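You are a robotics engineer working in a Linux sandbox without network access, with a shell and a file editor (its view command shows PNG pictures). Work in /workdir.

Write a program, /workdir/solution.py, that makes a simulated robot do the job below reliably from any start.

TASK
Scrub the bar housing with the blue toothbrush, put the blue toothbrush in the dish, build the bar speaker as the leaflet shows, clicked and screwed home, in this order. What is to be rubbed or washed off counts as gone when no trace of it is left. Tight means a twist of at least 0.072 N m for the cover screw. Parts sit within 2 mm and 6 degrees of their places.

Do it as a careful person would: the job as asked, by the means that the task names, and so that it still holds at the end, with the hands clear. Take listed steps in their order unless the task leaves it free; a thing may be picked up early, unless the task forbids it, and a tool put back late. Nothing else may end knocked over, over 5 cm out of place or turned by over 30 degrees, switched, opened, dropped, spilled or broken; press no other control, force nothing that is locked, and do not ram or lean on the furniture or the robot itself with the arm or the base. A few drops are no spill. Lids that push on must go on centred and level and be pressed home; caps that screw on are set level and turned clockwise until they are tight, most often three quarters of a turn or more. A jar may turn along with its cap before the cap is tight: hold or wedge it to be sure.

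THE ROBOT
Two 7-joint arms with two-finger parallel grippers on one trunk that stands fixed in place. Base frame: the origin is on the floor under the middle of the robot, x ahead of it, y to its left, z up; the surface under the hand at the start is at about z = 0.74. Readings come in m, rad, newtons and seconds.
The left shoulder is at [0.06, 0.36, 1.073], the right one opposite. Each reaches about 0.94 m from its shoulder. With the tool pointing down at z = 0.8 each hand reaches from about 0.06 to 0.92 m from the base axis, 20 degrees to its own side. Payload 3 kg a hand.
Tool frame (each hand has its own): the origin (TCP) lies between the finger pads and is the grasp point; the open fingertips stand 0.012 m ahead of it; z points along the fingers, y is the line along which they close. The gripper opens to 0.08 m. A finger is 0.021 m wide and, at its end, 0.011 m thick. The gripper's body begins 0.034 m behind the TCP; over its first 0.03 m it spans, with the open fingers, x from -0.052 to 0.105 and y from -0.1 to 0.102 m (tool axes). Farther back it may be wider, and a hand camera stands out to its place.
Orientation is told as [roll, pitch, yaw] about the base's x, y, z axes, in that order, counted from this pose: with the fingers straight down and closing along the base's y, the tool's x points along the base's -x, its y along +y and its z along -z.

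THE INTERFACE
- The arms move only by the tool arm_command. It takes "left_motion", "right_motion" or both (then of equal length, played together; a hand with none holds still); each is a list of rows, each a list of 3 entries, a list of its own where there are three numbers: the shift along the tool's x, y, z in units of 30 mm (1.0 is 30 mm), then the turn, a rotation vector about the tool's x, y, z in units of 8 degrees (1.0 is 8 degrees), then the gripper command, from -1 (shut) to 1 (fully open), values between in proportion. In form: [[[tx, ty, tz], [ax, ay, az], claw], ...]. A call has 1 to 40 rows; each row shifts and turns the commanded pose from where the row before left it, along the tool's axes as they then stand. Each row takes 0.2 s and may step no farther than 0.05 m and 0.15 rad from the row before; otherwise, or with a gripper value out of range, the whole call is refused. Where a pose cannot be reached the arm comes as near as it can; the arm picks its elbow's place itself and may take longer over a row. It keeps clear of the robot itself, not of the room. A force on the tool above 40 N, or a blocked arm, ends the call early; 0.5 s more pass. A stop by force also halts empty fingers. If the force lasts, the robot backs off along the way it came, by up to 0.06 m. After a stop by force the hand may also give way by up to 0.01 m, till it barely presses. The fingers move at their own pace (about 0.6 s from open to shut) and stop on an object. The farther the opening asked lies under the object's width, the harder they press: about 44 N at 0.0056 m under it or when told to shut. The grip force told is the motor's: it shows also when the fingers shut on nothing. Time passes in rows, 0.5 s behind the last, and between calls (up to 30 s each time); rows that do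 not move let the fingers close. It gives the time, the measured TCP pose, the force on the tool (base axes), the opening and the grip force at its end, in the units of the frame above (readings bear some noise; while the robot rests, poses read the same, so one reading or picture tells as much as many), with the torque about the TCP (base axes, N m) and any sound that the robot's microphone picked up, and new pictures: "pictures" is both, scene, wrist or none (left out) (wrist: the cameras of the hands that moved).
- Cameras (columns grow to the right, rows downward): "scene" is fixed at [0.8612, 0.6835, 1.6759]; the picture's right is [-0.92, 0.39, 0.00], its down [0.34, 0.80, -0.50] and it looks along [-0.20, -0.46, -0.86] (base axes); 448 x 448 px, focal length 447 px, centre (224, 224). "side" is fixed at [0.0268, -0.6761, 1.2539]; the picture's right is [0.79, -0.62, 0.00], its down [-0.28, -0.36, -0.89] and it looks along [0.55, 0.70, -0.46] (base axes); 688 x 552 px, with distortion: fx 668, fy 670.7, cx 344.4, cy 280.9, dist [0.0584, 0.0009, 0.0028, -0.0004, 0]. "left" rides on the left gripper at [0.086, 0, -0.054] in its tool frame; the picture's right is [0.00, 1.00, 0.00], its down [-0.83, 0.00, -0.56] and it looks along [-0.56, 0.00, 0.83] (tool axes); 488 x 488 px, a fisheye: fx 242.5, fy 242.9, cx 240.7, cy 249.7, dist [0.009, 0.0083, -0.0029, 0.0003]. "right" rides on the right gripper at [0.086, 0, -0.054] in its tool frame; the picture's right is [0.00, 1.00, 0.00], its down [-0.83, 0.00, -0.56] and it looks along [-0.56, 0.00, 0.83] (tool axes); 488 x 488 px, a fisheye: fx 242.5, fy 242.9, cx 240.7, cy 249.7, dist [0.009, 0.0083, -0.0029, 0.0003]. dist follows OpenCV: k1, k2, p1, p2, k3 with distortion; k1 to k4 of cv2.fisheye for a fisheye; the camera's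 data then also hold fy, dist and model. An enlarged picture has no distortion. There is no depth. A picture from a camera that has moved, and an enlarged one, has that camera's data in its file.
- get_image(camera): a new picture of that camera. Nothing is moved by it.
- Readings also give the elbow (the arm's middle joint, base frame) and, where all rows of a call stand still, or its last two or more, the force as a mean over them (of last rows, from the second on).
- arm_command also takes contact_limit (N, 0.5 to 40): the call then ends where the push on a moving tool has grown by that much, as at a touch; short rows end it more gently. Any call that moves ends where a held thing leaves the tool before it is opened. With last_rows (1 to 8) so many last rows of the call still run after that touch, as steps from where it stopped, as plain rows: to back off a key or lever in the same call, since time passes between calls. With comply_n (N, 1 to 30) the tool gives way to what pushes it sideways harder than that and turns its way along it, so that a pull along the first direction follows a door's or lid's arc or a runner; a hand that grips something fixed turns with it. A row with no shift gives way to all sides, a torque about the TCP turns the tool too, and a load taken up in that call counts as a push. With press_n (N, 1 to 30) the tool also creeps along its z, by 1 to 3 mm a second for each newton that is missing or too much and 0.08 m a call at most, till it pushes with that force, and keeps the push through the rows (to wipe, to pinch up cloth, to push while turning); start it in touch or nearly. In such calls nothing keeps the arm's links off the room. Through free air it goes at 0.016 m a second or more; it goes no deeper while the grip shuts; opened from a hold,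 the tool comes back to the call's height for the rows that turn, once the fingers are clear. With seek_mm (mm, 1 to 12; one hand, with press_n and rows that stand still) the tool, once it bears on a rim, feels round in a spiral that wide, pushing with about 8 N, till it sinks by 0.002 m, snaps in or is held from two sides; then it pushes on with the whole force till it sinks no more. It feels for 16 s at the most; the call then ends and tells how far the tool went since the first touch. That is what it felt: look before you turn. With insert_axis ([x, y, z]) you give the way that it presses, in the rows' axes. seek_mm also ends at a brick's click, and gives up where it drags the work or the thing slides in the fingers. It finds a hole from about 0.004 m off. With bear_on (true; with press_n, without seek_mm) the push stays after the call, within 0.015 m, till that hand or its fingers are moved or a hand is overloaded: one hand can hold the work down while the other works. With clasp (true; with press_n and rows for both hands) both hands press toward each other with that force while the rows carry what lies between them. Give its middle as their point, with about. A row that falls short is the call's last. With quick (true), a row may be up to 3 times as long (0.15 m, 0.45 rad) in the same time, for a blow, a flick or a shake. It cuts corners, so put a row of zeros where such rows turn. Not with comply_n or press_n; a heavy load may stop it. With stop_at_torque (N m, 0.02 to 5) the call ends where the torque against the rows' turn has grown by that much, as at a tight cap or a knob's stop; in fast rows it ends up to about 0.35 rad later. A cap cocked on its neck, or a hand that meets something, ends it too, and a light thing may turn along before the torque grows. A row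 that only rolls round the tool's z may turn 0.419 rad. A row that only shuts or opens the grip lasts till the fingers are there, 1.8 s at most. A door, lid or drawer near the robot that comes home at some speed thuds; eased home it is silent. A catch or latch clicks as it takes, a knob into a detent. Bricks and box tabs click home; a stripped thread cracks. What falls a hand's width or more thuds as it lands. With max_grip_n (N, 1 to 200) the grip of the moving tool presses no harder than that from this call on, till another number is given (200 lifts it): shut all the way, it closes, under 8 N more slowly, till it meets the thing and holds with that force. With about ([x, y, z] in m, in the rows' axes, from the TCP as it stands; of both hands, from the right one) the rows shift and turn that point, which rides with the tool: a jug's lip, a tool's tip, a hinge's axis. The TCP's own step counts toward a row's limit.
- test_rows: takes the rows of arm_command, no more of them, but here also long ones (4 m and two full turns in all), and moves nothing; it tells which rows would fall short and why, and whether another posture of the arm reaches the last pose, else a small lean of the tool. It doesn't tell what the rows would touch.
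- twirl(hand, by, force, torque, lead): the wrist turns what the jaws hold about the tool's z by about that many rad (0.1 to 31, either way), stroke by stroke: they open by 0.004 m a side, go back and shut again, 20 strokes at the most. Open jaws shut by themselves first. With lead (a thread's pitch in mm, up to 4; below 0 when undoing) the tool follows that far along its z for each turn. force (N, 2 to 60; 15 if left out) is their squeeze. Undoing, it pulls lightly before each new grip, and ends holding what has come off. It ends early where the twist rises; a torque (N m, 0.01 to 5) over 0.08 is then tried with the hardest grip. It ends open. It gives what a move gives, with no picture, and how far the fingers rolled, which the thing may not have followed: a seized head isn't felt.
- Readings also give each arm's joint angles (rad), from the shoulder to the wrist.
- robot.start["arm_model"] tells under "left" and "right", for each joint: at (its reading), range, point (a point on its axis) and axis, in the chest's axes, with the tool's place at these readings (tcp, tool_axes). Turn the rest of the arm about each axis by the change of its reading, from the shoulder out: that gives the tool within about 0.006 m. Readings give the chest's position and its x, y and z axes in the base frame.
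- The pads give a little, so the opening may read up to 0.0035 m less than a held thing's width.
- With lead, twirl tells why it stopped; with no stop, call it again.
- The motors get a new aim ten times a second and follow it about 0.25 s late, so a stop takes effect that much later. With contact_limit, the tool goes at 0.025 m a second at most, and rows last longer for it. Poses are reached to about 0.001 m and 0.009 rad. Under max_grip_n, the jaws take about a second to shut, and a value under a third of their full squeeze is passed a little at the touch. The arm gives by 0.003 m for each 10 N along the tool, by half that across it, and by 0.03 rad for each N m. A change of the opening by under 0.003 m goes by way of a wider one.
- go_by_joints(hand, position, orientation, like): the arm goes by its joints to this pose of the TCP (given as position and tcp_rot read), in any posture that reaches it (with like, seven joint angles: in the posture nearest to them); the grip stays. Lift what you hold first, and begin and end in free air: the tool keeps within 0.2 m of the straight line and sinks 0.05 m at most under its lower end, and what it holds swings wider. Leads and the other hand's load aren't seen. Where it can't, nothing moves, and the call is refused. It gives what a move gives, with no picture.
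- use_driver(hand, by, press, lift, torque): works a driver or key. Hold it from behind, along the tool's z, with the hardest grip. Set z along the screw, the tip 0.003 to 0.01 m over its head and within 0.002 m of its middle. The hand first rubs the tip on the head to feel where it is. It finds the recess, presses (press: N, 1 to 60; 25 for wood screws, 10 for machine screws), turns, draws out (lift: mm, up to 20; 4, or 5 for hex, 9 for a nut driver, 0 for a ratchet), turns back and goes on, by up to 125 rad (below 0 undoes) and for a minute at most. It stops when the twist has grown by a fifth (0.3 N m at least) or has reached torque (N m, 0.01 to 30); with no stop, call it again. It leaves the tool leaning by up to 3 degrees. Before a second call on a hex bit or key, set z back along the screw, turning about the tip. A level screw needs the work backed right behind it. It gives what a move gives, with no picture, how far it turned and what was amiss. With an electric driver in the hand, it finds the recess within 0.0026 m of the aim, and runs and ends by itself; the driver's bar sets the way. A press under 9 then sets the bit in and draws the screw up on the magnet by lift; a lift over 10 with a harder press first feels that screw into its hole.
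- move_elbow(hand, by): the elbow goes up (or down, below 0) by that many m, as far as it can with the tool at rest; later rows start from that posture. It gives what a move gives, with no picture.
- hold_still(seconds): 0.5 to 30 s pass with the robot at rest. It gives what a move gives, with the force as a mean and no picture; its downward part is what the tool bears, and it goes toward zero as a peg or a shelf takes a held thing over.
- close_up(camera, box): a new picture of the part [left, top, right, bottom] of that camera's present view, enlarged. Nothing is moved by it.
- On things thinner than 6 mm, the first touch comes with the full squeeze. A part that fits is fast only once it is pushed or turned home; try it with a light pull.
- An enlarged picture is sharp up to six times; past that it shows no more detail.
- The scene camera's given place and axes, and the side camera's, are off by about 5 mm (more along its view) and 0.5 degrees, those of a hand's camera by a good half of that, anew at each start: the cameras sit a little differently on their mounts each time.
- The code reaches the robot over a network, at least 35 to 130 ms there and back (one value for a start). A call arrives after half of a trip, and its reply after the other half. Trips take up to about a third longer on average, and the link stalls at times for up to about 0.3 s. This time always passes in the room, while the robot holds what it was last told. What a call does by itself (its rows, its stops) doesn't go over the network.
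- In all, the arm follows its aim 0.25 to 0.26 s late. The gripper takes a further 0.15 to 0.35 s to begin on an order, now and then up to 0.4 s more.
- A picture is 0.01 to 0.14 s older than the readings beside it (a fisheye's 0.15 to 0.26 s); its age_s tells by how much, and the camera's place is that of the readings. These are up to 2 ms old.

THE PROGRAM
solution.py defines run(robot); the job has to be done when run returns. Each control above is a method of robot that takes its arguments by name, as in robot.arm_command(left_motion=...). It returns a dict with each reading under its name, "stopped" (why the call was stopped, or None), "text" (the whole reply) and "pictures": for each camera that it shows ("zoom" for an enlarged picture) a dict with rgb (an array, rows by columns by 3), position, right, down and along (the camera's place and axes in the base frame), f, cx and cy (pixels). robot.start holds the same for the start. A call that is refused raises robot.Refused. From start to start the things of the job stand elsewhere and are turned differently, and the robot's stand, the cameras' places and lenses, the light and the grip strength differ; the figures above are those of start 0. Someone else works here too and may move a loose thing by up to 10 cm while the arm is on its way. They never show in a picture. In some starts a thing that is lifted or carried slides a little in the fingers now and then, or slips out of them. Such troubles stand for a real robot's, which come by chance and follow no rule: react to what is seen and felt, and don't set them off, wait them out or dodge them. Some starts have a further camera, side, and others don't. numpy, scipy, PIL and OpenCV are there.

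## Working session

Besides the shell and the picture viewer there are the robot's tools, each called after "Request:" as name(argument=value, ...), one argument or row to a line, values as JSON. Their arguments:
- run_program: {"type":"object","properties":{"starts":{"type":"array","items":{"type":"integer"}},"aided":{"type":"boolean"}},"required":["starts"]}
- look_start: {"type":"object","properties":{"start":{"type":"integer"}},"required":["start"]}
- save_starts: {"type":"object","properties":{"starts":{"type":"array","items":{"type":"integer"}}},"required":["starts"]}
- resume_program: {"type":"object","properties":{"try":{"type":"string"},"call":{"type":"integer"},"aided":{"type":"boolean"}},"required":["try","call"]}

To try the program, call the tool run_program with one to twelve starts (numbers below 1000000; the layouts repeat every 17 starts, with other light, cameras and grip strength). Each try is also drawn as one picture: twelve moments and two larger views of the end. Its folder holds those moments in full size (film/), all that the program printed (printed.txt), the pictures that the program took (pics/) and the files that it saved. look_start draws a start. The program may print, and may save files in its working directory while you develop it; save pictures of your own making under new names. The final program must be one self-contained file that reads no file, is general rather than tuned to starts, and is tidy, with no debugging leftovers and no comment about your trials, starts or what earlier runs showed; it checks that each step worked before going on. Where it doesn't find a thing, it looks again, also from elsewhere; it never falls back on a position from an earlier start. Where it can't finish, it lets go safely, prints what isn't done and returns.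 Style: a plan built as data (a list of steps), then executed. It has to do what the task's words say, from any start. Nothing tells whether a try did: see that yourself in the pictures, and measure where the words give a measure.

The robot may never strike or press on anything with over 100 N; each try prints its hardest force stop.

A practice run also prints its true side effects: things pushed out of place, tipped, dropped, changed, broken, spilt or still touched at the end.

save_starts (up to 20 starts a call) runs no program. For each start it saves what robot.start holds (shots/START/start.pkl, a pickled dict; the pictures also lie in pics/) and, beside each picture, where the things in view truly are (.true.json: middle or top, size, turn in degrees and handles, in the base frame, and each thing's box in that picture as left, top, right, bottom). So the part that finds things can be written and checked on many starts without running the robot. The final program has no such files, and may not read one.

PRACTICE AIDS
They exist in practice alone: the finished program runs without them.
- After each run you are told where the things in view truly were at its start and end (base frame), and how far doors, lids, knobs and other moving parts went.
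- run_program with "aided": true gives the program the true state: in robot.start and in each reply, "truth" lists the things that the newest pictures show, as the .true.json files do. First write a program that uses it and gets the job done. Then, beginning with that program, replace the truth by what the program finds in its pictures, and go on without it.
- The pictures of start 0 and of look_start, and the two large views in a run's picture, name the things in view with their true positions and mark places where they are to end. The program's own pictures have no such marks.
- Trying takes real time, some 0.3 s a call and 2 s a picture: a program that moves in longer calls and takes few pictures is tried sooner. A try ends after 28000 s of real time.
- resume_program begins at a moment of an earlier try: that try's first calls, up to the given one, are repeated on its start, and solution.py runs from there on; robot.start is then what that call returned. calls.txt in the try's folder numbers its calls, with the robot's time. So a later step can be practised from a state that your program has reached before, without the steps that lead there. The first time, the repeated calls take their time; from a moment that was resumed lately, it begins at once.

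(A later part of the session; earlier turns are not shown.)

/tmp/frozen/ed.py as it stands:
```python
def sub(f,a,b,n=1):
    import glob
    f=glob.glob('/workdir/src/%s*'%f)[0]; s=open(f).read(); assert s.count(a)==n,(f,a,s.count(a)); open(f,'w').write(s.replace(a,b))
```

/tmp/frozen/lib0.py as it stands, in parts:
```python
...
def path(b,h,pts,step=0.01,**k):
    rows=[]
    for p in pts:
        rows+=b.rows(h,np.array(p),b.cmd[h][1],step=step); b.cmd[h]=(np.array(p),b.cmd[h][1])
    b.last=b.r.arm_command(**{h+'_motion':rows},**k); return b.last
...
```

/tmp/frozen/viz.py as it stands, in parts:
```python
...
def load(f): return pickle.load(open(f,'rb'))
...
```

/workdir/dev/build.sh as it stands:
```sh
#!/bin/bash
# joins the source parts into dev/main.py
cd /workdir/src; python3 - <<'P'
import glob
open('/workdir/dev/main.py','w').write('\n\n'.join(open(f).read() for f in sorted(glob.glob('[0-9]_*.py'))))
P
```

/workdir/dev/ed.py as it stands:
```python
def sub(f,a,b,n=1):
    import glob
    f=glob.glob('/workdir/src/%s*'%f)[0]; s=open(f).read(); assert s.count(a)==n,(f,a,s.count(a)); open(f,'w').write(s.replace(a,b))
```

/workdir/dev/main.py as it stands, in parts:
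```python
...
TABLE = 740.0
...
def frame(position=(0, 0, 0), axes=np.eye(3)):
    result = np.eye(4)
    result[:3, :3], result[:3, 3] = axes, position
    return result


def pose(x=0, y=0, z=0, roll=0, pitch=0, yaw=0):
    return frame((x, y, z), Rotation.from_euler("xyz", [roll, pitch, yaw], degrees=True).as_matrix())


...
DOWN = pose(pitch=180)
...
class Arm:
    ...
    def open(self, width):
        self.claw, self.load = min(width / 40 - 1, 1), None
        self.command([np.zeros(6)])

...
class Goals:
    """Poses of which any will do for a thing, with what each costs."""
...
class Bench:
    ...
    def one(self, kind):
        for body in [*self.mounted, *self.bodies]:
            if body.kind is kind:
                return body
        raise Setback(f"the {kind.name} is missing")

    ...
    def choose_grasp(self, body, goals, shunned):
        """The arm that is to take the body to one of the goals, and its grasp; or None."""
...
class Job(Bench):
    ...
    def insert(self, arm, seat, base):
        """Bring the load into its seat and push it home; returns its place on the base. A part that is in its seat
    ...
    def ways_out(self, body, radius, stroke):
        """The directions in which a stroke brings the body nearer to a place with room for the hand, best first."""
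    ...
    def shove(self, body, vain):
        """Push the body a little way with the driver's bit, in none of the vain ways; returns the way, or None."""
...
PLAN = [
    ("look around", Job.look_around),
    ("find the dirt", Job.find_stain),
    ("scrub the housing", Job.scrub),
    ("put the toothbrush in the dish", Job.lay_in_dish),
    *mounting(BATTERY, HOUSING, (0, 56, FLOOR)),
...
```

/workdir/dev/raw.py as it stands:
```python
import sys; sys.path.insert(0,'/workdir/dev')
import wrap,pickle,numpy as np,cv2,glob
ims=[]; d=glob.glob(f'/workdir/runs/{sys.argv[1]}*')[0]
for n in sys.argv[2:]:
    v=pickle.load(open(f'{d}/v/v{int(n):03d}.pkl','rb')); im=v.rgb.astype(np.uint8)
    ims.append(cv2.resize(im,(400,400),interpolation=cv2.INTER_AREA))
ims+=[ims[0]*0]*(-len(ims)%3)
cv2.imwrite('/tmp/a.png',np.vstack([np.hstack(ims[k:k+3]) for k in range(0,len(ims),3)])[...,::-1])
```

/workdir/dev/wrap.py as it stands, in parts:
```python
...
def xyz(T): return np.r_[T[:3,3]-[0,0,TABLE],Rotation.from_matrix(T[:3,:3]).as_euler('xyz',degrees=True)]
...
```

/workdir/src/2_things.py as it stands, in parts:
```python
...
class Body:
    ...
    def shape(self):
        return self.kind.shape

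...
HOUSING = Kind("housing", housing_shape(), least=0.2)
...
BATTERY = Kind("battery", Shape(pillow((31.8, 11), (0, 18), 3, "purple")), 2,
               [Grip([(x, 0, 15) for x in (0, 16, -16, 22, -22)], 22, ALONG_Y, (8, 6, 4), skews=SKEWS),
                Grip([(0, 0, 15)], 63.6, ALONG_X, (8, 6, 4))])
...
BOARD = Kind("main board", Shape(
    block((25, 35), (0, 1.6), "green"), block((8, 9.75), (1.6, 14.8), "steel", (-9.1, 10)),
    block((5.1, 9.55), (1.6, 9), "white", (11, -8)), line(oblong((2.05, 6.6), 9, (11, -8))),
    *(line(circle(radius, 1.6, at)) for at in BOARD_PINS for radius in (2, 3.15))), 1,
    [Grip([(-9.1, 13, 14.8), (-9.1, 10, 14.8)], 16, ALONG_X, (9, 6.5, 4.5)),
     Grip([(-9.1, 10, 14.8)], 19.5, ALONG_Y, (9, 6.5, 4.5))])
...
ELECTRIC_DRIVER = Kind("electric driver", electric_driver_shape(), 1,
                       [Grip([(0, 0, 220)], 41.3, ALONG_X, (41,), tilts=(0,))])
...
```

```bash
cd /workdir; cat src/5_arms.py; cat src/6_plans.py
```

```text
# ---------------------------------------------------------------------------------------------------------------------
# The arms

DOWN = pose(pitch=180)
UPPER_ARM, FOREARM, REACH = 327, 392.5, 712
FLANGE, WRIST = 207, 88  # from the TCP back along the tool, and from there across to the wrist


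class Setback(Exception):
    """Something went otherwise than planned; the step may be tried again."""


class OutOfReach(Setback):
    """The arm, in its present posture, fell short of a pose."""


def box_skin(low, high, spacing):
    axes = [np.linspace(a, b, int(np.ceil((b - a) / spacing)) + 1) for a, b in zip(low, high)]
    points = np.stack(np.meshgrid(*axes), -1).reshape(-1, 3)
    return points[((points == low) | (points == high)).any(1)]


FINGER_SKIN = np.vstack([box_skin((-9, 0, -4), (9, 11.5, 12), 2.3), box_skin((-10.5, 0, -34), (10.5, 25, -4), 3.5)])
PALM_BOX, CAMERA_BOX = ((-22, -103, -112), (22, 103, -34)), ((75, -18, -84), (111, 18, -47))
HAND_SKIN = np.vstack([box_skin(*PALM_BOX, 12), box_skin(*CAMERA_BOX, 12),
                       box_skin((-51, -16, -80), (-27, 16, -42), 12), box_skin((22, -10, -100), (80, 10, -65), 20),
                       box_skin((10, -75, -160), (75, -10, -115), 22),
                       *(circle(44, z) for z in range(-210, -100, 25))])
HAND_CORNERS = np.vstack([box_skin(*box, 300) for box in (PALM_BOX, CAMERA_BOX)])
BOWL = np.vstack([circle(1, 0), circle(0.87, -0.5), circle(0.5, -0.87)[::2], [(0, 0, -1)]])
# Balls along the forearm, which bulges inward: their share of the way from wrist to elbow, offset and radius.
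FOREARM_BALLS = np.array([*((share / 10, 0, 58) for share in range(7)), (0, 65, 60), (0.17, 85, 38), (0.34, 75, 38)])


def fingers(opening):
    finger = FINGER_SKIN + (0, opening / 2, 0)
    return np.vstack([finger, finger * (1, -1, 1)])


class Arm:
    """One arm with its camera. `load` is the body that it holds, and `hold` that body's pose in the tool's frame."""

    def __init__(self, robot, name):
        start = robot.start
        chest = frame(1000 * np.array(start["chest position"]), np.transpose(start["chest axes"]))
        self.robot, self.name, self.reading = robot, name, start
        self.shoulder = carried(chest, 1000 * np.array(start["arm_model"][name]["point"][0]))
        self.side = np.sign(self.shoulder[1])
        self.lens = {key: start["pictures"][name][key] for key in ("f", "cx", "cy")}
        self.eye = Eye(MOUNT, mat_tint(start["pictures"][name]["rgb"]))
        self.claw, self.load, self.hold = 1.0, None, None
        self.width = None  # of the load, between the pads
        self.origin = None  # the load's pose where it was taken
        self.clicked = False  # whether the load was heard to snap in, and not to pop out again
        self.first_joints = self.read("joint angles")
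        self.barred = []  # tool poses that the arm has proved unable to take
        self.aim = self.tool  # the pose that the arm is told to hold; it follows in steps of 1 mm and half a degree

    def read(self, what):
        return np.array(self.reading[f"{self.name}_{what}"])

    @property
    def tool(self):
        return frame(1000 * self.read("position"), Rotation.from_euler("xyz", self.read("tcp_rot")).as_matrix()) @ DOWN

    @property
    def opening(self):
        return 1000 * float(self.read("opening"))

    @property
    def yaw(self):
        return np.degrees(np.arctan2(-self.tool[0, 1], self.tool[1, 1]))

    def posture(self, tools):
        """For each tool pose, with the elbow up: the wrist, the elbow, and the last joint's turn from its middle."""
        along = tools[..., :3, 2]
        flange, elbow = tools[..., :3, 3] - FLANGE * along, self.shoulder
        for _ in range(3):
            outward = unit(np.cross(along, np.cross(flange - elbow, along)))
            wrist = flange - WRIST * outward
            span, ahead = norm(wrist - self.shoulder, axis=-1, keepdims=True), unit(wrist - self.shoulder)
            foot = np.clip((span ** 2 + UPPER_ARM ** 2 - FOREARM ** 2) / (2 * span), -UPPER_ARM, UPPER_ARM)
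            upward = unit(UP - ahead * ahead[..., 2:])
            elbow = self.shoulder + foot * ahead + np.sqrt(UPPER_ARM ** 2 - foot ** 2) * upward
        twist = np.degrees(np.arctan2(*(-(outward * tools[..., :3, axis]).sum(-1) for axis in (1, 0))))
        return wrist, elbow, (twist + 45 * self.side + 180) % 360 - 180

    def strain(self, tools):
        """What each tool pose costs in reach and in the last joint's turn; infinite where the arm cannot take it."""
        wrist, elbow, twist = self.posture(tools)
        spare = REACH - norm(wrist - self.shoulder, axis=-1)
        along, across = tools[..., :3, 2], unit(np.cross(UP, wrist - self.shoulder))
        inward = np.cross(across, unit(tools[..., :3, 3] - FLANGE * along - elbow))
        bent = (along * inward).sum(-1) + np.abs((along * across).sum(-1)) > 0.05  # the wrist cannot bend back
        cost = np.maximum(25 - spare, 0) / 8 + np.maximum(np.abs(twist) - 130, 0) / 10
        cost += (along[..., 2] > -0.64) * np.maximum(330 - norm((wrist - self.shoulder)[..., :2], axis=-1), 0) / 12
        for barred in self.barred:
            cost += 40 * ((norm((tools - barred)[..., :3, 3], axis=-1) < 100) & (along @ barred[:3, 2] > 0.9))
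        return np.where(bent & (spare > 0) & (np.abs(twist) < 154), cost, np.inf)

    def within_reach(self, tool):
        """The tool pose, leaned toward the shoulder about its tip or its load's by as little as the arm needs."""
        tip = frame((tool @ self.hold if self.load else tool)[:3, 3])
        leans = np.outer(np.arange(12), np.r_[0, 0, 0, unit(np.cross(UP, self.shoulder - tip[:3, 3]))])
        tools = nudged(tip, leans) @ inv(tip) @ tool
        return tools[np.isfinite(self.strain(tools)).argmax()]

    def bulk(self, tools):
        """Points on the hand's body, the camera, the wrist and the forearm, for each tool pose."""
        wrist, elbow, _ = self.posture(tools)
        inward = self.side * unit(np.cross(elbow - wrist, tools[..., :3, 2]))
        centres = wrist[..., None, :] + FOREARM_BALLS[:, :2] @ np.stack([elbow - wrist, inward], axis=-2)
        forearm = (centres[..., None, :] + BOWL * FOREARM_BALLS[:, 2:, None]).reshape(tools.shape[:-2] + (-1, 3))
        return np.concatenate([carried(tools, HAND_SKIN), forearm], axis=-2)

    def tips(self, tools):
        """Points on the fingers and on what they hold, for each tool pose."""
        held = [carried(self.hold, np.vstack([self.load.shape.skin[0], self.load.shape.corners]))] if self.load else []
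        return carried(tools, np.vstack([fingers(self.opening), *held]))

    def room(self, relief, tools, margin):
        """How far the arm and its load could go down from each tool pose, with that margin to the sides."""
        return np.minimum(relief.headroom(self.tips(tools), margin), relief.headroom(self.bulk(tools), margin))

    def way_to(self, goal):
        """Closely spaced poses from here to the goal; the hand turns the way round that its last joint allows."""
        ends = np.array([self.aim, goal])
        swings = np.array([Rotation.align_vectors([end[:3, 2]], [-UP])[0].as_rotvec(degrees=True) for end in ends])
        level = Rotation.from_rotvec(-swings, degrees=True).as_matrix() @ ends[:, :3, :3]
        yaws, twists = np.degrees(np.arctan2(-level[:, 0, 1], level[:, 1, 1])), self.posture(ends)[2]
        yaws[1] -= 360 * np.round((np.diff(yaws) - np.diff(twists))[0] / 360)
        stops = np.c_[ends[:, :3, 3], swings, yaws]
        count = int(np.abs(np.diff(stops, axis=0) / (33, 33, 33, 6, 6, 6, 8)).max()) + 2
        return np.array([nudged(pose(yaw=stop[6]) @ DOWN, stop[:6]) for stop in np.linspace(*stops, count)])

    def call(self, control, **arguments):
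        try:
            self.reading = getattr(self.robot, control)(**arguments)
        except self.robot.Refused as refusal:
            raise Setback(f"the robot refused: {refusal}") from refusal
        for sound in re.findall("snap|pop", " ".join(re.findall("^heard: .*", self.reading["text"], re.MULTILINE))):
            self.clicked = sound == "snap"
        if self.load:
            kind, self.load.pose = self.load.kind, self.tool @ self.hold
            if self.opening < self.width / 3 or "left the" in (self.reading["stopped"] or ""):
                self.open(self.width + 2)
                raise Setback(f"the {kind.name} slipped out of the fingers")

    def command(self, rows, **options):
        """Play rows of shifts and turns in the tool's axes; returns whether a touch ended them."""
        rows = [[list(np.divide(row[:3], 30)), list(np.divide(row[3:], 8)), self.claw] for row in rows]
        for first in range(0, len(rows), 40):
            self.call("arm_command", **{f"{self.name}_motion": rows[first:first + 40]}, **options)
            stopped = self.reading["stopped"] or ""
            if "as much as was asked" in stopped or (stopped and "seek_mm" in options):
                return True
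            if stopped:
                raise Setback(f"the {self.name} arm did not get through: {stopped}")
            if "out of reach" in self.reading["text"]:
                raise OutOfReach(f"the {self.name} arm fell short of a pose")
        return False

    def follow(self, poses, step=45, rest=0, **options):
        """Go through the poses in straight lines, then wait for `rest` rows; returns whether a touch came first."""
        rows, poses = [], [self.aim, *poses]
        for here, there in zip(poses, poses[1:]):
            change = change_between(here, there)
            count = int(max(norm(change[:3]) / step, norm(change[3:]) / 8.3)) + 1
            rows += [(change.reshape(2, 3) @ axes).ravel() / count
                     for axes in nudged(here, np.outer(np.arange(count) / count, change))[:, :3, :3]]
        try:
            touched = self.command(rows + [np.zeros(6)] * rest, **options)
        finally:
            self.aim = self.tool
        miss = change_between(poses[-1], self.tool)
        if not touched and "press_n" not in options and norm(miss[3:]) < 0.8:
            trust = 0.5 if norm(poses[-1][:3, 3] - poses[0][:3, 3]) < 30 and norm(miss[:3]) < 2.5 else 0.85
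            self.aim = frame(trust * miss[:3]) @ poses[-1]
        return touched

    @property
    def sag(self):
        """How far the upper arm has rolled, in radians, taking the elbow from its place on top."""
        return abs(self.read("joint angles")[2])

    def go_by_joints(self, goal, like):
        """Go through free air to the goal, in the posture nearest to these joint angles; returns whether it could."""
        turn = Rotation.from_matrix((goal @ DOWN)[:3, :3]).as_euler("xyz")
        try:
            self.reading = self.robot.go_by_joints(hand=self.name, position=list(goal[:3, 3] / 1000),
                                                   orientation=list(turn), like=list(like))
        except self.robot.Refused:
            return False
        self.aim = self.tool
        return True

    def straighten(self):
        """Bring the elbow back on top; the tool needs some free air around it."""
        like = self.read("joint angles")
        like[:3] = (like[0] + like[2] + np.pi) % (2 * np.pi) - np.pi, like[1] * np.cos(like[2]), 0
        self.go_by_joints(self.tool, like)

    def unwind(self):
        """Get out of a cramped posture: rise as far as it allows, then go by the joints to one like the first."""
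        height = TABLE + 340 + (norm(self.hold[:3, 3]) if self.load else 0)
        with suppress(OutOfReach):
            self.follow([raised(self.aim, max(height - self.aim[2, 3], 0))])
        for y in (250, 400):
            if self.go_by_joints(frame((500, y * self.side, height)) @ DOWN, self.first_joints):
                break

    def rise(self, height):
        self.follow([self.within_reach(raised(self.aim, height))])

    def feel_down(self, goal, step=2, limit=3):
        """Go slowly to the goal; returns whether a touch came first."""
        return self.follow([goal], step, contact_limit=limit)

    def line_up(self, goal, point):
        """Go over the goal at the present height; returns the goal, shifted so that this point of the tool's frame
        gets to its place although the hand is turned a little otherwise than it is told."""
        self.follow([raised(goal, self.aim[2, 3] - goal[2, 3])], rest=1)
        return frame((goal - self.tool)[:3, :3] @ point) @ goal

    def centre(self, goal):
        """Move sideways until the tool is measured to be over the goal."""
        for _ in range(3):
            if norm((goal - self.tool)[:2, 3]) > 1.2:
                self.aim = frame(np.r_[(self.tool - self.aim)[:2, 3], 0]) @ self.aim
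                self.follow([raised(goal, self.aim[2, 3] - goal[2, 3])], rest=1)

    def press(self, force, poses=(), step=7, rest=8, **options):
        """Push straight down with the force, while going through the poses."""
        self.follow(poses, step, rest, press_n=force, insert_axis=list(-self.tool[2, :3]), **options)

    def ease(self):
        """Take back a push that lasts."""
        self.call("hold_still", seconds=0.5)
        force = self.read("force")
        if norm(force) > 2.5:
            self.follow([frame(force * (0.15, 0.15, 0.35)) @ self.aim])
            self.aim = self.tool

    def open(self, width):
        self.claw, self.load = min(width / 40 - 1, 1), None
        self.command([np.zeros(6)])

    def shut(self, force):
        self.claw = -1
        self.command([np.zeros(6)], max_grip_n=force)
        self.call("hold_still", seconds=0.5)

    def picture(self, point, size):
        """An enlarged picture, about `size` across, around the point."""
        self.call("hold_still", seconds=1.0)
        local = carried(inv(self.tool @ self.eye.mount), point)
        pixel = self.lens["f"] * np.arctan2(norm(local[:2]), local[2]) * unit(local[:2])
        half = int(np.clip(self.lens["f"] * np.arctan(size / 2 / norm(local)), 40, 150))
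        u, v = np.clip(pixel + (self.lens["cx"], self.lens["cy"]), half + 1, 486 - half).astype(int).tolist()
        box = [u - half, v - half, u + half, v + half]
        picture = self.robot.close_up(camera=self.name, box=box)["pictures"]["zoom"]
        axes = np.transpose([picture[axis] for axis in ("right", "down", "along")]) @ MOUNT[:3, :3].T
        return View(picture, self.eye, frame(self.tool[:3, 3], Rotation.from_matrix(axes).as_matrix()), self.opening)
# ---------------------------------------------------------------------------------------------------------------------
# Choosing where to look from and how to take hold

BENCH = Grid((150, -850), (1250, 850), 2)
FINGER_ROOM = dict(sides=[(0.5, 7), (1.5, 3), (3, 0)], least=0, enough=2.5)
BULK_ROOM = dict(sides=[(7, 6), (12, 2), (20, 0)], least=3, enough=10)
GAPS = [(5, 0), (2.5, 1.5)]  # between an open finger and the thing, and what so little costs


def tightness(relief, points, sides, least, enough):
    """The cost of the room beside and below each set of points; infinite where there is less than the least below."""
    rooms = np.array([relief.headroom(points, side) for side, _ in sides])
    costs = 4 * (np.maximum(enough - rooms, 0) / (enough - least)) ** 2 + [[cost] for _, cost in sides]
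    return np.where(rooms > least, costs, np.inf).min(0)


def slant(tools):
    return angle_between(tools[..., :3, 2], -UP)


class Site:
    """A place for the hand to work at. `litter` tells the heights of whatever else may lie there."""

    def __init__(self, bodies, point, litter):
        self.bench, self.close, self.litter = Relief(bodies, BENCH), Relief(bodies, around(point, 120, 0.5)), litter

    def admits(self, tools, opening):
        """A quick test of tool poses, by the corners of the hand and of the fingertips."""
        tips = [(x, y * (opening / 2 + out), 12) for x in (-9, 9) for y in SIGNS for out in (0, 11.5)]
        return (self.bench.headroom(carried(tools, HAND_CORNERS), 7) > BULK_ROOM["least"]) & \
            (self.close.headroom(carried(tools, tips), 0.5) > FINGER_ROOM["least"])

    def cost(self, arm, tools, opening):
        tips, bulk = carried(tools, fingers(opening)), arm.bulk(tools)
        cluttered = (self.litter.headroom(tips, 2) < 0) | (self.litter.headroom(bulk, 6) < 0)
        return tightness(self.close, tips, **FINGER_ROOM) + tightness(self.bench, bulk, **BULK_ROOM) + 8 * cluttered


@dataclass
class Goals:
    """Poses of which any will do for a thing, with what each costs."""
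    poses: np.ndarray
    costs: np.ndarray

    def ease(self, arm, grips, twists):
        """The tool poses for each grip and goal, and their costs in open space."""
        tools = self.poses @ grips[..., None, :, :]
        turning = np.abs(arm.posture(tools)[2] - twists[..., None]) / 200
        return tools, self.costs + arm.strain(tools) + slant(tools) / 12 + turning

    def best(self, arm, grip, twist, opening, site):
        """The cost and the pose of the goal that is easiest with this grip."""
        tools, costs = self.ease(arm, grip, np.array(twist))
        within = np.isfinite(costs) & site.admits(tools, opening)
        costs[~within] = np.inf
        if within.any():
            costs[within] += site.cost(arm, tools[within], opening)
        return costs.min(), self.poses[costs.argmin()]


@dataclass
class Grasp:
    """The tool's pose in the thing's frame before and after the fingers shut, and the opening for coming down."""
    grip: Grip = None
    before: np.ndarray = None
    after: np.ndarray = None
    opening: float = 0
    cost: float = 45


@cache
def grip_poses(grip, sideways, roll, skew):
    """The tool's poses for the grip, rolled and skewed so far about the pads' touch: before and after the fingers
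    shut, and their costs. With `sideways` they include those that come from the thing's side."""
    tilts = grip.tilts + (60, -60, 75, -75, 90, -90) * sideways
    choices = np.array([(*top, *rest) for top, *rest in product(grip.tops, grip.yaws, tilts, grip.bites,
                                                                (0, 3.5, -3.5, 6.5, -6.5))])
    tops, (yaws, tilts, bites, offsets) = choices[:, :3], choices[:, 3:].T
    touches, turns, pads = np.tile(np.eye(4), (3, len(choices), 1, 1))
    turns[:, :3, :3] = Rotation.from_euler("ZY", np.c_[yaws, tilts + 180], degrees=True).as_matrix()
    touches[:, :3, 3], pads[:, :3, 3] = tops - np.outer(bites / 2, UP), np.c_[offsets, 0 * bites, bites / 2 - 12]
    costs = 4 * (1 - bites / grip.bites[0]) + (offsets / 4) ** 2 + norm(tops - grip.tops[0], axis=1) / 20
    return *(inv(grip.lying) @ touches @ pose(yaw=yaw) @ turns @ pose(roll=roll) @ pads for yaw in (skew, 0)), costs


def best_grasp(arm, body, site, goals, goal_site, shunned=()):
    """The cheapest grasp with which the arm can take the body and bring it to one of the goals, or None."""
    best, bar = Grasp(), Grasp.cost  # the bar counts on part of the tightness at the goal that the best grasp has
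    ways = [(7 * rank + 0.7 * abs(roll) + 0.3 * abs(skew), grip, roll, skew)
            for rank, grip in enumerate(body.kind.grips) for roll in (0, 5, -5, 10, -10, 15, -15)
            for skew in (grip.skews if body.pose[2] @ grip.lying[2] > 0.9 else [0])]
    for least, grip, roll, skew in sorted(ways, key=lambda way: way[0]):
        if least >= bar:
            break
        befores, afters, costs = grip_poses(grip, len(body.kind.rests) > 1, roll, skew)
        span = (grip.width + 26 * np.sin(np.radians(abs(skew)))) / np.cos(np.radians(skew))
        tools = body.pose @ befores
        twists = arm.posture(tools)[2]
        costs = least + costs + arm.strain(tools) + slant(tools) / 12 + np.abs(twists) / 200
        costs += 5 * np.any([norm((tools - tool) / (1, 1, 1, 100), axis=(1, 2)) < 0.4 for tool in shunned], axis=0)
        near = (costs < bar) & np.any([site.admits(tools, span + 2 * gap) for gap, _ in GAPS], axis=0)
        bounds = np.full(len(costs), np.inf)  # the costs in open space
        bounds[near] = costs[near] + goals.ease(arm, afters[near], twists[near])[1].min(-1)
        for picks in np.array_split(np.argsort(bounds), len(bounds) // 30 + 1):
            picks = picks[bounds[picks] < bar]
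            if not len(picks):
                break
            rooms = np.array([site.cost(arm, tools[picks], span + 2 * gap) + cost for gap, cost in GAPS])
            for pick, room, which in zip(picks, rooms.min(0), rooms.argmin(0)):
                if bounds[pick] + room < bar:
                    cost = costs[pick] + room + goals.best(arm, afters[pick], twists[pick], grip.width, goal_site)[0]
                    if cost < best.cost:
                        best = Grasp(grip, befores[pick], afters[pick], span + 2 * GAPS[which][0], cost)
                        bar = 0.4 * cost + 0.6 * (bounds[pick] + room)
    return best if best.grip else None


def vantage(arm, point, distance, yaw, lean, relief, bodies):
    """A tool pose from which the camera sees the point, about from that distance and yaw, and leaning so far."""
    sights = (8,) if arm.load else (24, 8)  # between the fingers' direction and the line of sight
    choices = np.array(list(product(range(0, 360, 15), (0, 15, 30), (0, 40, 90, 160), sights)))
    tools = np.array([frame(point) @ pose(pitch=-lean - more, yaw=yaw + turn) @ pose(z=distance + back, pitch=sight)
                      @ DOWN @ frame(-MOUNT[:3, 3]) for turn, more, back, sight in choices])
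    costs = np.abs((choices[:, 0] + 180) % 360 - 180) / 70 + choices[:, 1:] @ (0.15, 0.02, -0.02)
    costs += 2 * arm.strain(tools)
    best, least = None, np.inf
    for k in np.argsort(costs):
        if costs[k] >= least:
            break
        if arm.room(relief, tools[k], 20) > 15:
            marks = circle(6, 4) + point
            hidden = np.any([body.hides(marks, carried(tools[k], MOUNT[:3, 3])) for body in bodies] or [[0]], axis=0)
            if costs[k] + 12 * hidden.mean() < least:
                best, least = tools[k], costs[k] + 12 * hidden.mean()
    if best is None:
        raise Setback(f"the {arm.name} hand finds no place to look from")
    return best


def arched(heights):
    """The lowest arch that stays above these heights."""
    steps = np.arange(len(heights))
    return np.max([np.interp(steps, ends, heights[list(ends)], -np.inf, -np.inf) for ends in combinations(steps, 2)], 0)
```

```bash
cd /workdir; export OMP_NUM_THREADS=1; ls runs/069_start49/ runs/069_start49/film; grep -n "BOARD = " -A14 src/2_things.py; tail -30 runs/069_start49/printed.txt
```

```text
runs/069_start49/:
calls.txt
film
film.png
log.txt
pics
printed.txt
s00.pkl
s01.pkl
s02.pkl
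s03.pkl
s04.pkl
s05.pkl
s06.pkl
s07.pkl
s08.pkl
s09.pkl
s10.pkl
s11.pkl
s12.pkl
s13.pkl
s14.pkl
s15.pkl
s16.pkl
s17.pkl
s18.pkl
s19.pkl
s20.pkl
s21.pkl
s22.pkl
s23.pkl
s24.pkl
s25.pkl
s26.pkl
s27.pkl
s28.pkl
s29.pkl
solution.py
v

runs/069_start49/film:
00_0s.png
01_56s.png
02_130s.png
03_260s.png
04_425s.png
05_652s.png
06_894s.png
07_1175s.png
08_1456s.png
09_1794s.png
10_2211s.png
11_2632s.png
156:BOARD = Kind("main board", Shape(
157-    block((25, 35), (0, 1.6), "green"), block((8, 9.75), (1.6, 14.8), "steel", (-9.1, 10)),
158-    block((5.1, 9.55), (1.6, 9), "white", (11, -8)), line(oblong((2.05, 6.6), 9, (11, -8))),
159-    *(line(circle(radius, 1.6, at)) for at in BOARD_PINS for radius in (2, 3.15))), 1,
160-    [Grip([(-9.1, 13, 14.8), (-9.1, 10, 14.8)], 16, ALONG_X, (9, 6.5, 4.5)),
161-     Grip([(-9.1, 10, 14.8)], 19.5, ALONG_Y, (9, 6.5, 4.5))])
162-PLUG = Kind("blue plug", Shape(block((5.95, 10.95), (6, 19.4), "blue"), block((1.8, 6), (0, 6), "brass"),
163-                               block((3.9, 7), (19.4, 19.6), None)), 2,
164-            [Grip([(0, 0, 19.4)], 22, ALONG_Y, (10, 7), skews=SKEWS[:5]),
165-             Grip([(0, 0, 19.4)], 12, ALONG_X, (10, 7), skews=SKEWS[:5]),
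166-             Grip([(0, 0, 17.8)], 22, ALONG_Y, (0.8,), tilts=(62, -62)),  # by a corner, to right it if it lies
167-             Grip([(9.7, 0, 6)], 19.4, ALONG_X, (10, 8), skews=SKEWS[:5], lying=pose(pitch=90))],
168-            rests=(pose(), pose(pitch=90), pose(roll=90)), least=0.38)
169-CLAMP = Kind("clamp", Shape(block((7.9, 43), (13.8, 21.8), "white"),
170-                            *(drum(6.1, (0, 13.8), "steel", (0, 36 * side)) for side in SIGNS)), 2,
FAILED at 7 fit the main board
calls 1239 sim 2631.6 real 4348
```

View /workdir/runs/069_start49/film/06_894s.png

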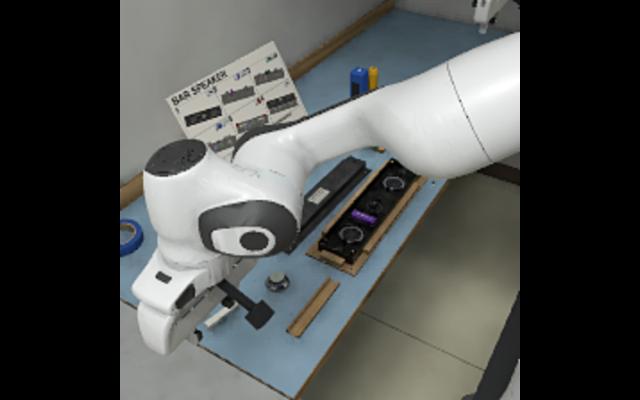

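```bash
cd /workdir; export OMP_NUM_THREADS=1; grep -n "board" runs/069_start49/log.txt | head -40; ls runs/069_start49/v | head -100 | tr '\n' ' '
```

```text
73:  67  143  389   search main board | [ 703.  -307.2    7.4   -0.9  -15.8 -175.2] e0.65 c0.76 q0.40 | [ 628.4  303.1    0.     0.    -0.  -109.2] e0.23 c0.14 q0.06 | [935.4 274.1   0.    0.    0.   48.7] e0.21 c0.13 q0.05 | [ 912.8  378.    -0.    -0.    -0.  -106.7] e0.12 c0.09 q0.03 v013
258: 231  533 1252 STEP 7 fit the main board
263: 236  548 1267   search main board | [ 703.4 -306.6    7.9   -1.   -15.9 -174.9] e0.80 c0.90 q0.65 v049
264: 236  548 1268   grasp main board right none
265: 236  548 1268   grasp main board left none
268: 239  556 1278   grasp main board right none
269: 239  556 1278   grasp main board left none
285: 254  581 1312   grasp main board right none
286: 254  581 1312   grasp main board left none
322: 298  678 1444   search main board | [457.7 514.2  -0.   -0.   -0.  -75.7] e0.05 c0.15 q0.01 v064
323: 298  678 1444 SETBACK the main board is not to be seen
326: 301  688 1458   search main board | [ 703.1 -306.5    8.2   -1.   -15.9 -175. ] e0.81 c0.91 q0.66 v065
327: 301  688 1459   grasp main board right none
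328: 301  688 1460   grasp main board left none
331: 304  695 1472   grasp main board right none
332: 304  695 1472   grasp main board left none
348: 319  725 1516   grasp main board right [  0.3  10.   17.    0.  -45.  180. ] open 30 cost 36.8
349: 319  725 1517   grasp main board left none
361: 330  748 1563   grasp main board right none
362: 330  748 1563   grasp main board left none
367: 335  758 1576   grasp main board right none
368: 335  758 1576   grasp main board left none
384: 350  784 1612   grasp main board right [  0.3  10.   17.    0.  -45.  180. ] open 30 cost 36.8
385: 350  784 1612   grasp main board left none
397: 361  807 1653   grasp main board right none
398: 361  807 1653   grasp main board left none
401: 364  813 1661   grasp main board right none
402: 364  813 1661   grasp main board left none
418: 379  839 1696   grasp main board right none
419: 379  839 1697   grasp main board left none
456: 424  938 1837   search main board | [455.2 513.6  -0.   -0.    0.  -83.8] e0.06 c0.17 q0.01 v090
457: 424  938 1837 SETBACK the main board is not to be seen
460: 427  949 1849   search main board | [ 703.2 -306.7    8.    -1.   -15.9 -175. ] e0.80 c0.91 q0.66 v091
461: 427  949 1850   grasp main board right none
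462: 427  949 1850   grasp main board left none
465: 430  958 1861   grasp main board right none
466: 430  958 1861   grasp main board left none
483: 446  986 1896   grasp main board right none
484: 446  986 1896   grasp main board left none
520: 490 1074 2008   search main board | [456.9 515.1  -0.   -0.   -0.  -90.2] e0.07 c0.13 q0.02 v106
f0053_v014_housing.pkl f0053_v015_housing.pkl f0053_v016_housing.pkl f0053_v017_housing.pkl f0067_v013_leaflet.pkl f0067_v013_tool_block.pkl f0067_v018_housing.pkl f0067_v019_housing.pkl f0067_v020_housing.pkl f0067_v021_housing.pkl f0070_v022_toothbrush.pkl f0074_v023_toothbrush.pkl f0082_v024_toothbrush.pkl f0092_v025_toothbrush.pkl f0102_v026_toothbrush.pkl f0112_v027_toothbrush.pkl f0126_v029_housing.pkl f0129_v030_dish.pkl f0134_v031_dish.pkl f0134_v031_toothbrush.pkl f0142_v032_dish.pkl f0145_v033_battery.pkl f0149_v034_battery.pkl f0157_v035_battery.pkl f0157_v035_housing.pkl f0171_v037_battery.pkl f0171_v037_housing.pkl f0175_v038_gasket.pkl f0179_v039_gasket.pkl f0183_v040_gasket.pkl f0191_v041_gasket.pkl f0191_v041_housing.pkl f0204_v043_gasket.pkl f0204_v043_housing.pkl f0207_v044_gasket.pkl f0211_v045_gasket.pkl f0219_v046_gasket.pkl f0219_v046_housing.pkl f0231_v048_gasket.pkl f0231_v048_housing.pkl f0236_v049_main_board.pkl f0245_v052_electric_driver.pkl f0245_v052_tool_block.pkl f0250_v053_electric_driver.pkl f0258_v054_electric_driver.pkl f0258_v054_tool_block.pkl f0301_v065_main_board.pkl f0310_v068_electric_driver.pkl f0310_v068_tool_block.pkl f0315_v069_electric_driver.pkl f0323_v070_electric_driver.pkl f0323_v070_tool_block.pkl f0341_v073_electric_driver.pkl f0341_v073_tool_block.pkl f0346_v074_electric_driver.pkl f0354_v075_electric_driver.pkl f0354_v075_tool_block.pkl f0370_v078_electric_driver.pkl f0370_v078_tool_block.pkl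 f0375_v079_electric_driver.pkl f0383_v080_electric_driver.pkl f0383_v080_tool_block.pkl f0427_v091_main_board.pkl f0437_v094_electric_driver.pkl f0437_v094_tool_block.pkl f0442_v095_electric_driver.pkl f0450_v096_electric_driver.pkl f0450_v096_tool_block.pkl f0493_v107_main_board.pkl f0502_v110_electric_driver.pkl f0502_v110_tool_block.pkl f0507_v111_electric_driver.pkl f0515_v112_electric_driver.pkl f0515_v112_tool_block.pkl f0562_v123_main_board.pkl f0571_v126_electric_driver.pkl f0571_v126_tool_block.pkl f0576_v127_electric_driver.pkl f0584_v128_electric_driver.pkl f0584_v128_tool_block.pkl f0629_v139_main_board.pkl f0638_v142_electric_driver.pkl f0638_v142_tool_block.pkl f0643_v143_electric_driver.pkl f0651_v144_electric_driver.pkl f0651_v144_tool_block.pkl f0695_v155_driver.pkl f0699_v156_driver.pkl f0707_v157_driver.pkl f0707_v157_housing.pkl f0723_v159_driver.pkl f0723_v159_housing.pkl f0726_v160_driver.pkl f0730_v161_driver.pkl f0739_v162_driver.pkl f0739_v162_housing.pkl f0752_v164_driver.pkl f0752_v164_housing.pkl f0757_v165_blue_plug.pkl f0761_v166_blue_plug.pkl 
```

```bash
cd /workdir; export OMP_NUM_THREADS=1; cat > /tmp/b.py <<'EOF'
import sys,glob,pickle,re; sys.path.insert(0,'/workdir/dev')
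import wrap; from wrap import *
job=pickle.load(open('runs/069_start49/s08.pkl','rb'))[0]
for a in (job.left,job.right):
    a.barred=[]; a.reading={a.name+'_position':[.5,.6*a.side,1.05],a.name+'_tcp_rot':[0,0,0],a.name+'_opening':.042}
b=[b for b in job.bodies if b.kind is BOARD][0]; print(xyz(b.pose),BOARD.shape.radius)
for x in job.bodies: print(x.kind.name, xyz(x.pose))
arm=job.right; drv=job.one(ELECTRIC_DRIVER)
g=job.choose_grasp(drv,Goals(drv.pose[None],np.zeros(1)),[])[1]
arm.load,arm.hold=drv,inv(g.after)
for r in (35,30,25,22,18):
    print(r,[np.round(np.degrees(np.arctan2(w[1],w[0]))) for w in job.ways_out(b,r,60)])
EOF
python3 /tmp/b.py
```

```text
[ 703.4 -306.6    7.8   -1.   -16.  -175. ] 43.643556225404
nest [562.2 -27.8  -0.   -0.    0.  180. ]
housing [563.  -30.4  -0.    0.   -0.    0.2]
tool block [ 769.6 -364.4   -0.     0.     0.    -0. ]
leaflet [914.9 -67.7  -0.    0.   -0.   -4.2]
electric driver [ 770.2 -322.4    6.4    0.    -0.1   -1.9]
hand driver [ 769.7 -407.4    6.     0.     0.    -0.1]
cover [703.5  13.9  -0.1   0.1  -0.   -2. ]
bass tube [810.2 304.8  -0.    0.    0.    0. ]
bass tube [750.7 451.6  -0.   -0.    0.   -0. ]
driver [637.6 299.9  -0.    0.    0.   52.9]
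driver [932.7 277.2  -0.   -0.   -0.  138.6]
clamp [890.2 378.2   0.    0.    0.  107. ]
clamp [679.  440.8   0.   -0.    0.  168. ]
blue plug [ 538.9 -481.1   -0.    -0.     0.2   27.8]
rubber foot [ 548.3 -531.7   -0.     0.    -0.    -0. ]
rubber foot [ 489.4 -299.9   -0.     0.     0.     0. ]
screw [ 596.8 -503.7   -0.    -0.    -0.     0. ]
screw [ 651.1 -489.7    1.9    1.8   -3.    -0. ]
screw [ 473.4 -214.5    0.     0.     0.     0. ]
screw [ 722.  -524.5   -0.    -0.     0.    -0. ]
toothbrush [ 824.5 -115.1   -0.     0.    -0.    -0.1]
dish [ 825.1 -115.1   -0.     0.     0.    -0.1]
battery [562.7  25.7  12.5  -0.3   0.5 179.7]
gasket [562.6  87.8  12.5   0.1   0.4 -29.8]
gasket [ 563.5 -148.5   12.5    0.1    0.1  -29.8]
main board [ 703.4 -306.6    7.8   -1.   -16.  -175. ]
35 []
30 []
25 []
22 [np.float64(170.0), np.float64(180.0), np.float64(-170.0), np.float64(140.0), np.float64(130.0), np.float64(120.0), np.float64(150.0), np.float64(110.0), np.float64(100.0), np.float64(90.0), np.float64(80.0)]
18 [np.float64(170.0), np.float64(180.0), np.float64(-170.0), np.float64(140.0), np.float64(130.0), np.float64(150.0), np.float64(120.0), np.float64(110.0), np.float64(100.0), np.float64(90.0), np.float64(80.0)]
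```

```bash
cd /workdir; export OMP_NUM_THREADS=1; python3 dev/raw.py 069_start49 236 258 2>&1 | tail -3; ls runs/069_start49/pics | head -20
```

```text
    v=pickle.load(open(f'{d}/v/v{int(n):03d}.pkl','rb')); im=v.rgb.astype(np.uint8)
                  ~~~~^^^^^^^^^^^^^^^^^^^^^^^^^^^^^^^^^
FileNotFoundError: [Errno 2] No such file or directory: '/workdir/runs/069_start49/v/v258.pkl'
000_left.json
000_left.png
000_right.json
000_right.png
000_scene.json
000_scene.png
000_side.json
000_side.png
002_zoom.json
002_zoom.png
004_zoom.json
004_zoom.png
009_zoom.json
009_zoom.png
013_zoom.json
013_zoom.png
017_zoom.json
017_zoom.png
021_zoom.json
021_zoom.png
```

```bash
cd /workdir; export OMP_NUM_THREADS=1; python3 dev/raw.py 069_start49 49 13 2>&1 | tail -3
```

```text
(no output)
```

View /tmp/a.png

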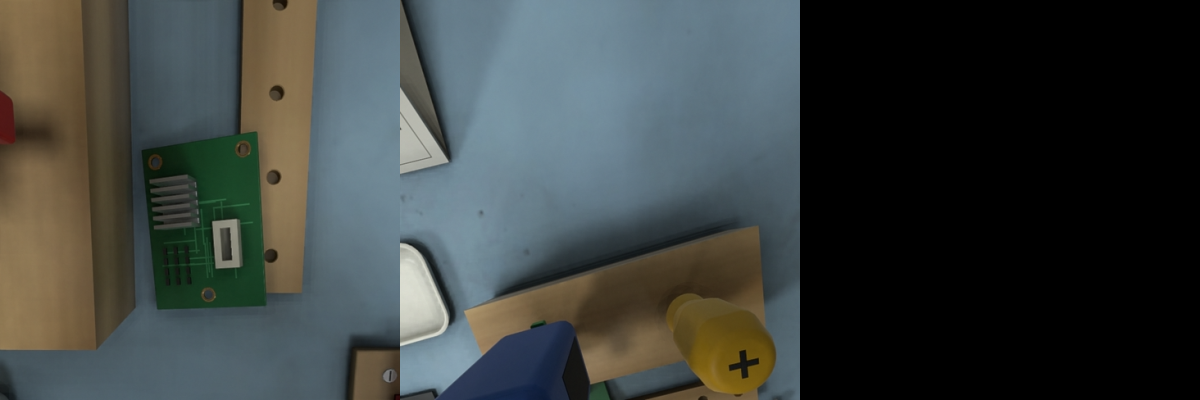

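```bash
cd /workdir; export OMP_NUM_THREADS=1; python3 - <<'EOF'
import sys; sys.path.insert(0,'dev')
from ed import sub
sub('8','''        for way in self.ways_out(body, radius, stroke):
''','''        for way in self.ways_out(body, radius, stroke) or self.ways_out(body, 0.6 * radius, stroke):
''')
EOF
bash dev/build.sh; python3 dev/check.py
cat > /tmp/b.py <<'EOF'
import sys,glob,pickle,re; sys.path.insert(0,'/workdir/dev')
import wrap; from wrap import *
job=pickle.load(open('runs/069_start49/s08.pkl','rb'))[0]
for a in (job.left,job.right):
    a.barred=[]; a.reading={a.name+'_position':[.5,.6*a.side,1.05],a.name+'_tcp_rot':[0,0,0],a.name+'_opening':.042}
b=[b for b in job.bodies if b.kind is BOARD][0]; print(xyz(b.pose),BATTERY.shape.radius)
arm=job.right; drv=job.one(ELECTRIC_DRIVER)
g=job.choose_grasp(drv,Goals(drv.pose[None],np.zeros(1)),[])[1]
arm.load,arm.hold=drv,inv(g.after)
class Stop(Exception): pass
def bb(goal,hh): print('bit',xyz(goal))
job.bring_bit=bb
arm.feel_down=lambda *a,**k:0; arm.line_up=lambda g,p:g; arm.follow=lambda *a,**k:0
for k in range(3):
    w=job.shove(b,[]); print(w)
    if w is None: break
    b.pose=frame((*b.pose[:2,3],TABLE))@pose(yaw=-175); print(xyz(b.pose))
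    arm.load=None
    for name,goals in [('here',Goals(b.pose[None],np.zeros(1))),('direct',PLAN[7][2].goals(job.one(HOUSING)))]:
        c=job.choose_grasp(b,goals,[]); print(name,c and (c[0].name,xyz(b.pose@c[1].before@DOWN),c[1].cost,c[1].grip.width))
    arm.load=drv
EOF
python3 /tmp/b.py
```

```text
long lines []
[ 703.4 -306.6    7.8   -1.   -16.  -175. ] 33.45863309929727
bit [ 728.9 -347.2    2.9    0.     0.   -45. ]
[-0.5  0.9  0. ]
[ 668.4 -246.     0.     0.     0.  -175. ]
here ('right', array([ 678.4, -256.3,   22.7,   -0. ,   30. ,   95. ]), np.float64(14.009598279860729), 16)
direct ('right', array([ 678.4, -256.3,   22.7,   -0. ,   30. ,   95. ]), np.float64(11.584348741182911), 16)
bit [ 698.  -210.7    2.5    0.     0.   -45. ]
[-0.6 -0.8  0. ]
[ 623.4 -299.6    0.     0.     0.  -175. ]
here ('right', array([ 633.3, -308.7,   17.8,    0. ,   -0. ,    5. ]), np.float64(7.225541008028513), 19.5)
direct ('right', array([ 633.3, -308.7,   20.3,    0. ,   -0. ,    5. ]), np.float64(9.070444170535584), 19.5)
bit [ 649.4 -254.5    2.5    0.     0.   -45. ]
[-0.5 -0.9  0. ]
[ 588.4 -360.2    0.     0.     0.  -175. ]
here ('right', array([ 598.9, -375.8,   17.8,    0. ,   -0. ,   95. ]), np.float64(1.0240456053320741), 16)
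direct ('right', array([ 598.9, -375.8,   20.3,    0. ,   -0. ,  -85. ]), np.float64(3.215589415235515), 16)
```

```bash
cd /workdir; cp solution.py dev/solution_ctx16_debug.py; cat dev/multi; sed -n 1,200p dev/wrap.py | grep -n "cap\|steps\|go_on" ; dev/multi "{49:dict(steps=[0,7,10,5,6],cap=1100,go_on=True),57:dict(steps=[0,7,10,5,6],cap=1100,go_on=True),65:dict(steps=[0,7,10,16,19,20,21,22],cap=1150,go_on=True),33:dict(steps=[0,16,19,20,21,22],cap=1150,go_on=True),36:dict(steps=[0,5,6,16,19,20,21,22],cap=1150,go_on=True),37:dict(steps=[0,5,6,7,8,9,10,11,12,13,14,15,16,17,18],cap=1000,go_on=True),79:dict(steps=[0,1,2,3,5,6,8,9,11,12],cap=1050,go_on=True)}"; cat solution.py
```

```text
#!/bin/bash
# multi "{start: dict(wrap.run arguments)}" : dev stub with arguments for each start
bash /workdir/dev/build.sh; python3 -c "import sys; sys.path.insert(0,'/workdir/dev'); import wrap"
cat > /workdir/solution.py <<F
import sys,os; sys.path.insert(0,'/workdir/dev')
import wrap
def run(robot):
    k=$1[int(os.getcwd().split('start')[-1])]
    for n,v in k.pop('set',{}).items(): setattr(wrap.main,n,v)
    wrap.run(robot,**k)
F
18:class S: cap=3400; calls=0; t0=time.time(); sim=0; n=0; truth=None; f=None; depth=0; job=None
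25:            if time.time()-S.t0>S.cap: raise TimeoutError('cap')
80:def run(robot,state=None,first=0,last=999,steps=None,go_on=False,cap=3400,probe=0):
81:    S.cap=cap; S.probe=probe
91:        if number<first or number>last or (steps and number not in steps): continue
95:        except TimeoutError: print('time cap at',number); break
99:            if number==0 or not go_on or (number>=23 and number<27 and fails): break
import sys,os; sys.path.insert(0,'/workdir/dev')
import wrap
def run(robot):
    k={49:dict(steps=[0,7,10,5,6],cap=1100,go_on=True),57:dict(steps=[0,7,10,5,6],cap=1100,go_on=True),65:dict(steps=[0,7,10,16,19,20,21,22],cap=1150,go_on=True),33:dict(steps=[0,16,19,20,21,22],cap=1150,go_on=True),36:dict(steps=[0,5,6,16,19,20,21,22],cap=1150,go_on=True),37:dict(steps=[0,5,6,7,8,9,10,11,12,13,14,15,16,17,18],cap=1000,go_on=True),79:dict(steps=[0,1,2,3,5,6,8,9,11,12],cap=1050,go_on=True)}[int(os.getcwd().split('start')[-1])]
    for n,v in k.pop('set',{}).items(): setattr(wrap.main,n,v)
    wrap.run(robot,**k)
```

```bash
cd /workdir; dev/multi "{49:dict(steps=[0,7,10],cap=2050,go_on=True),57:dict(steps=[0,7,10],cap=2050,go_on=True),65:dict(steps=[0,7,10,16,19,20,21,22],cap=2050,go_on=True),33:dict(steps=[0,16,19,20,21,22],cap=2050,go_on=True),36:dict(steps=[0,5,6,16,19,20,21,22],cap=2050,go_on=True),37:dict(steps=[0,5,6,7,8,9,10,11,12,13,14,15,16,17,18],cap=2050,go_on=True),79:dict(steps=[0,1,2,3,5,6,8,9,11,12],cap=2050,go_on=True)}"
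```

```text
(no output)
```

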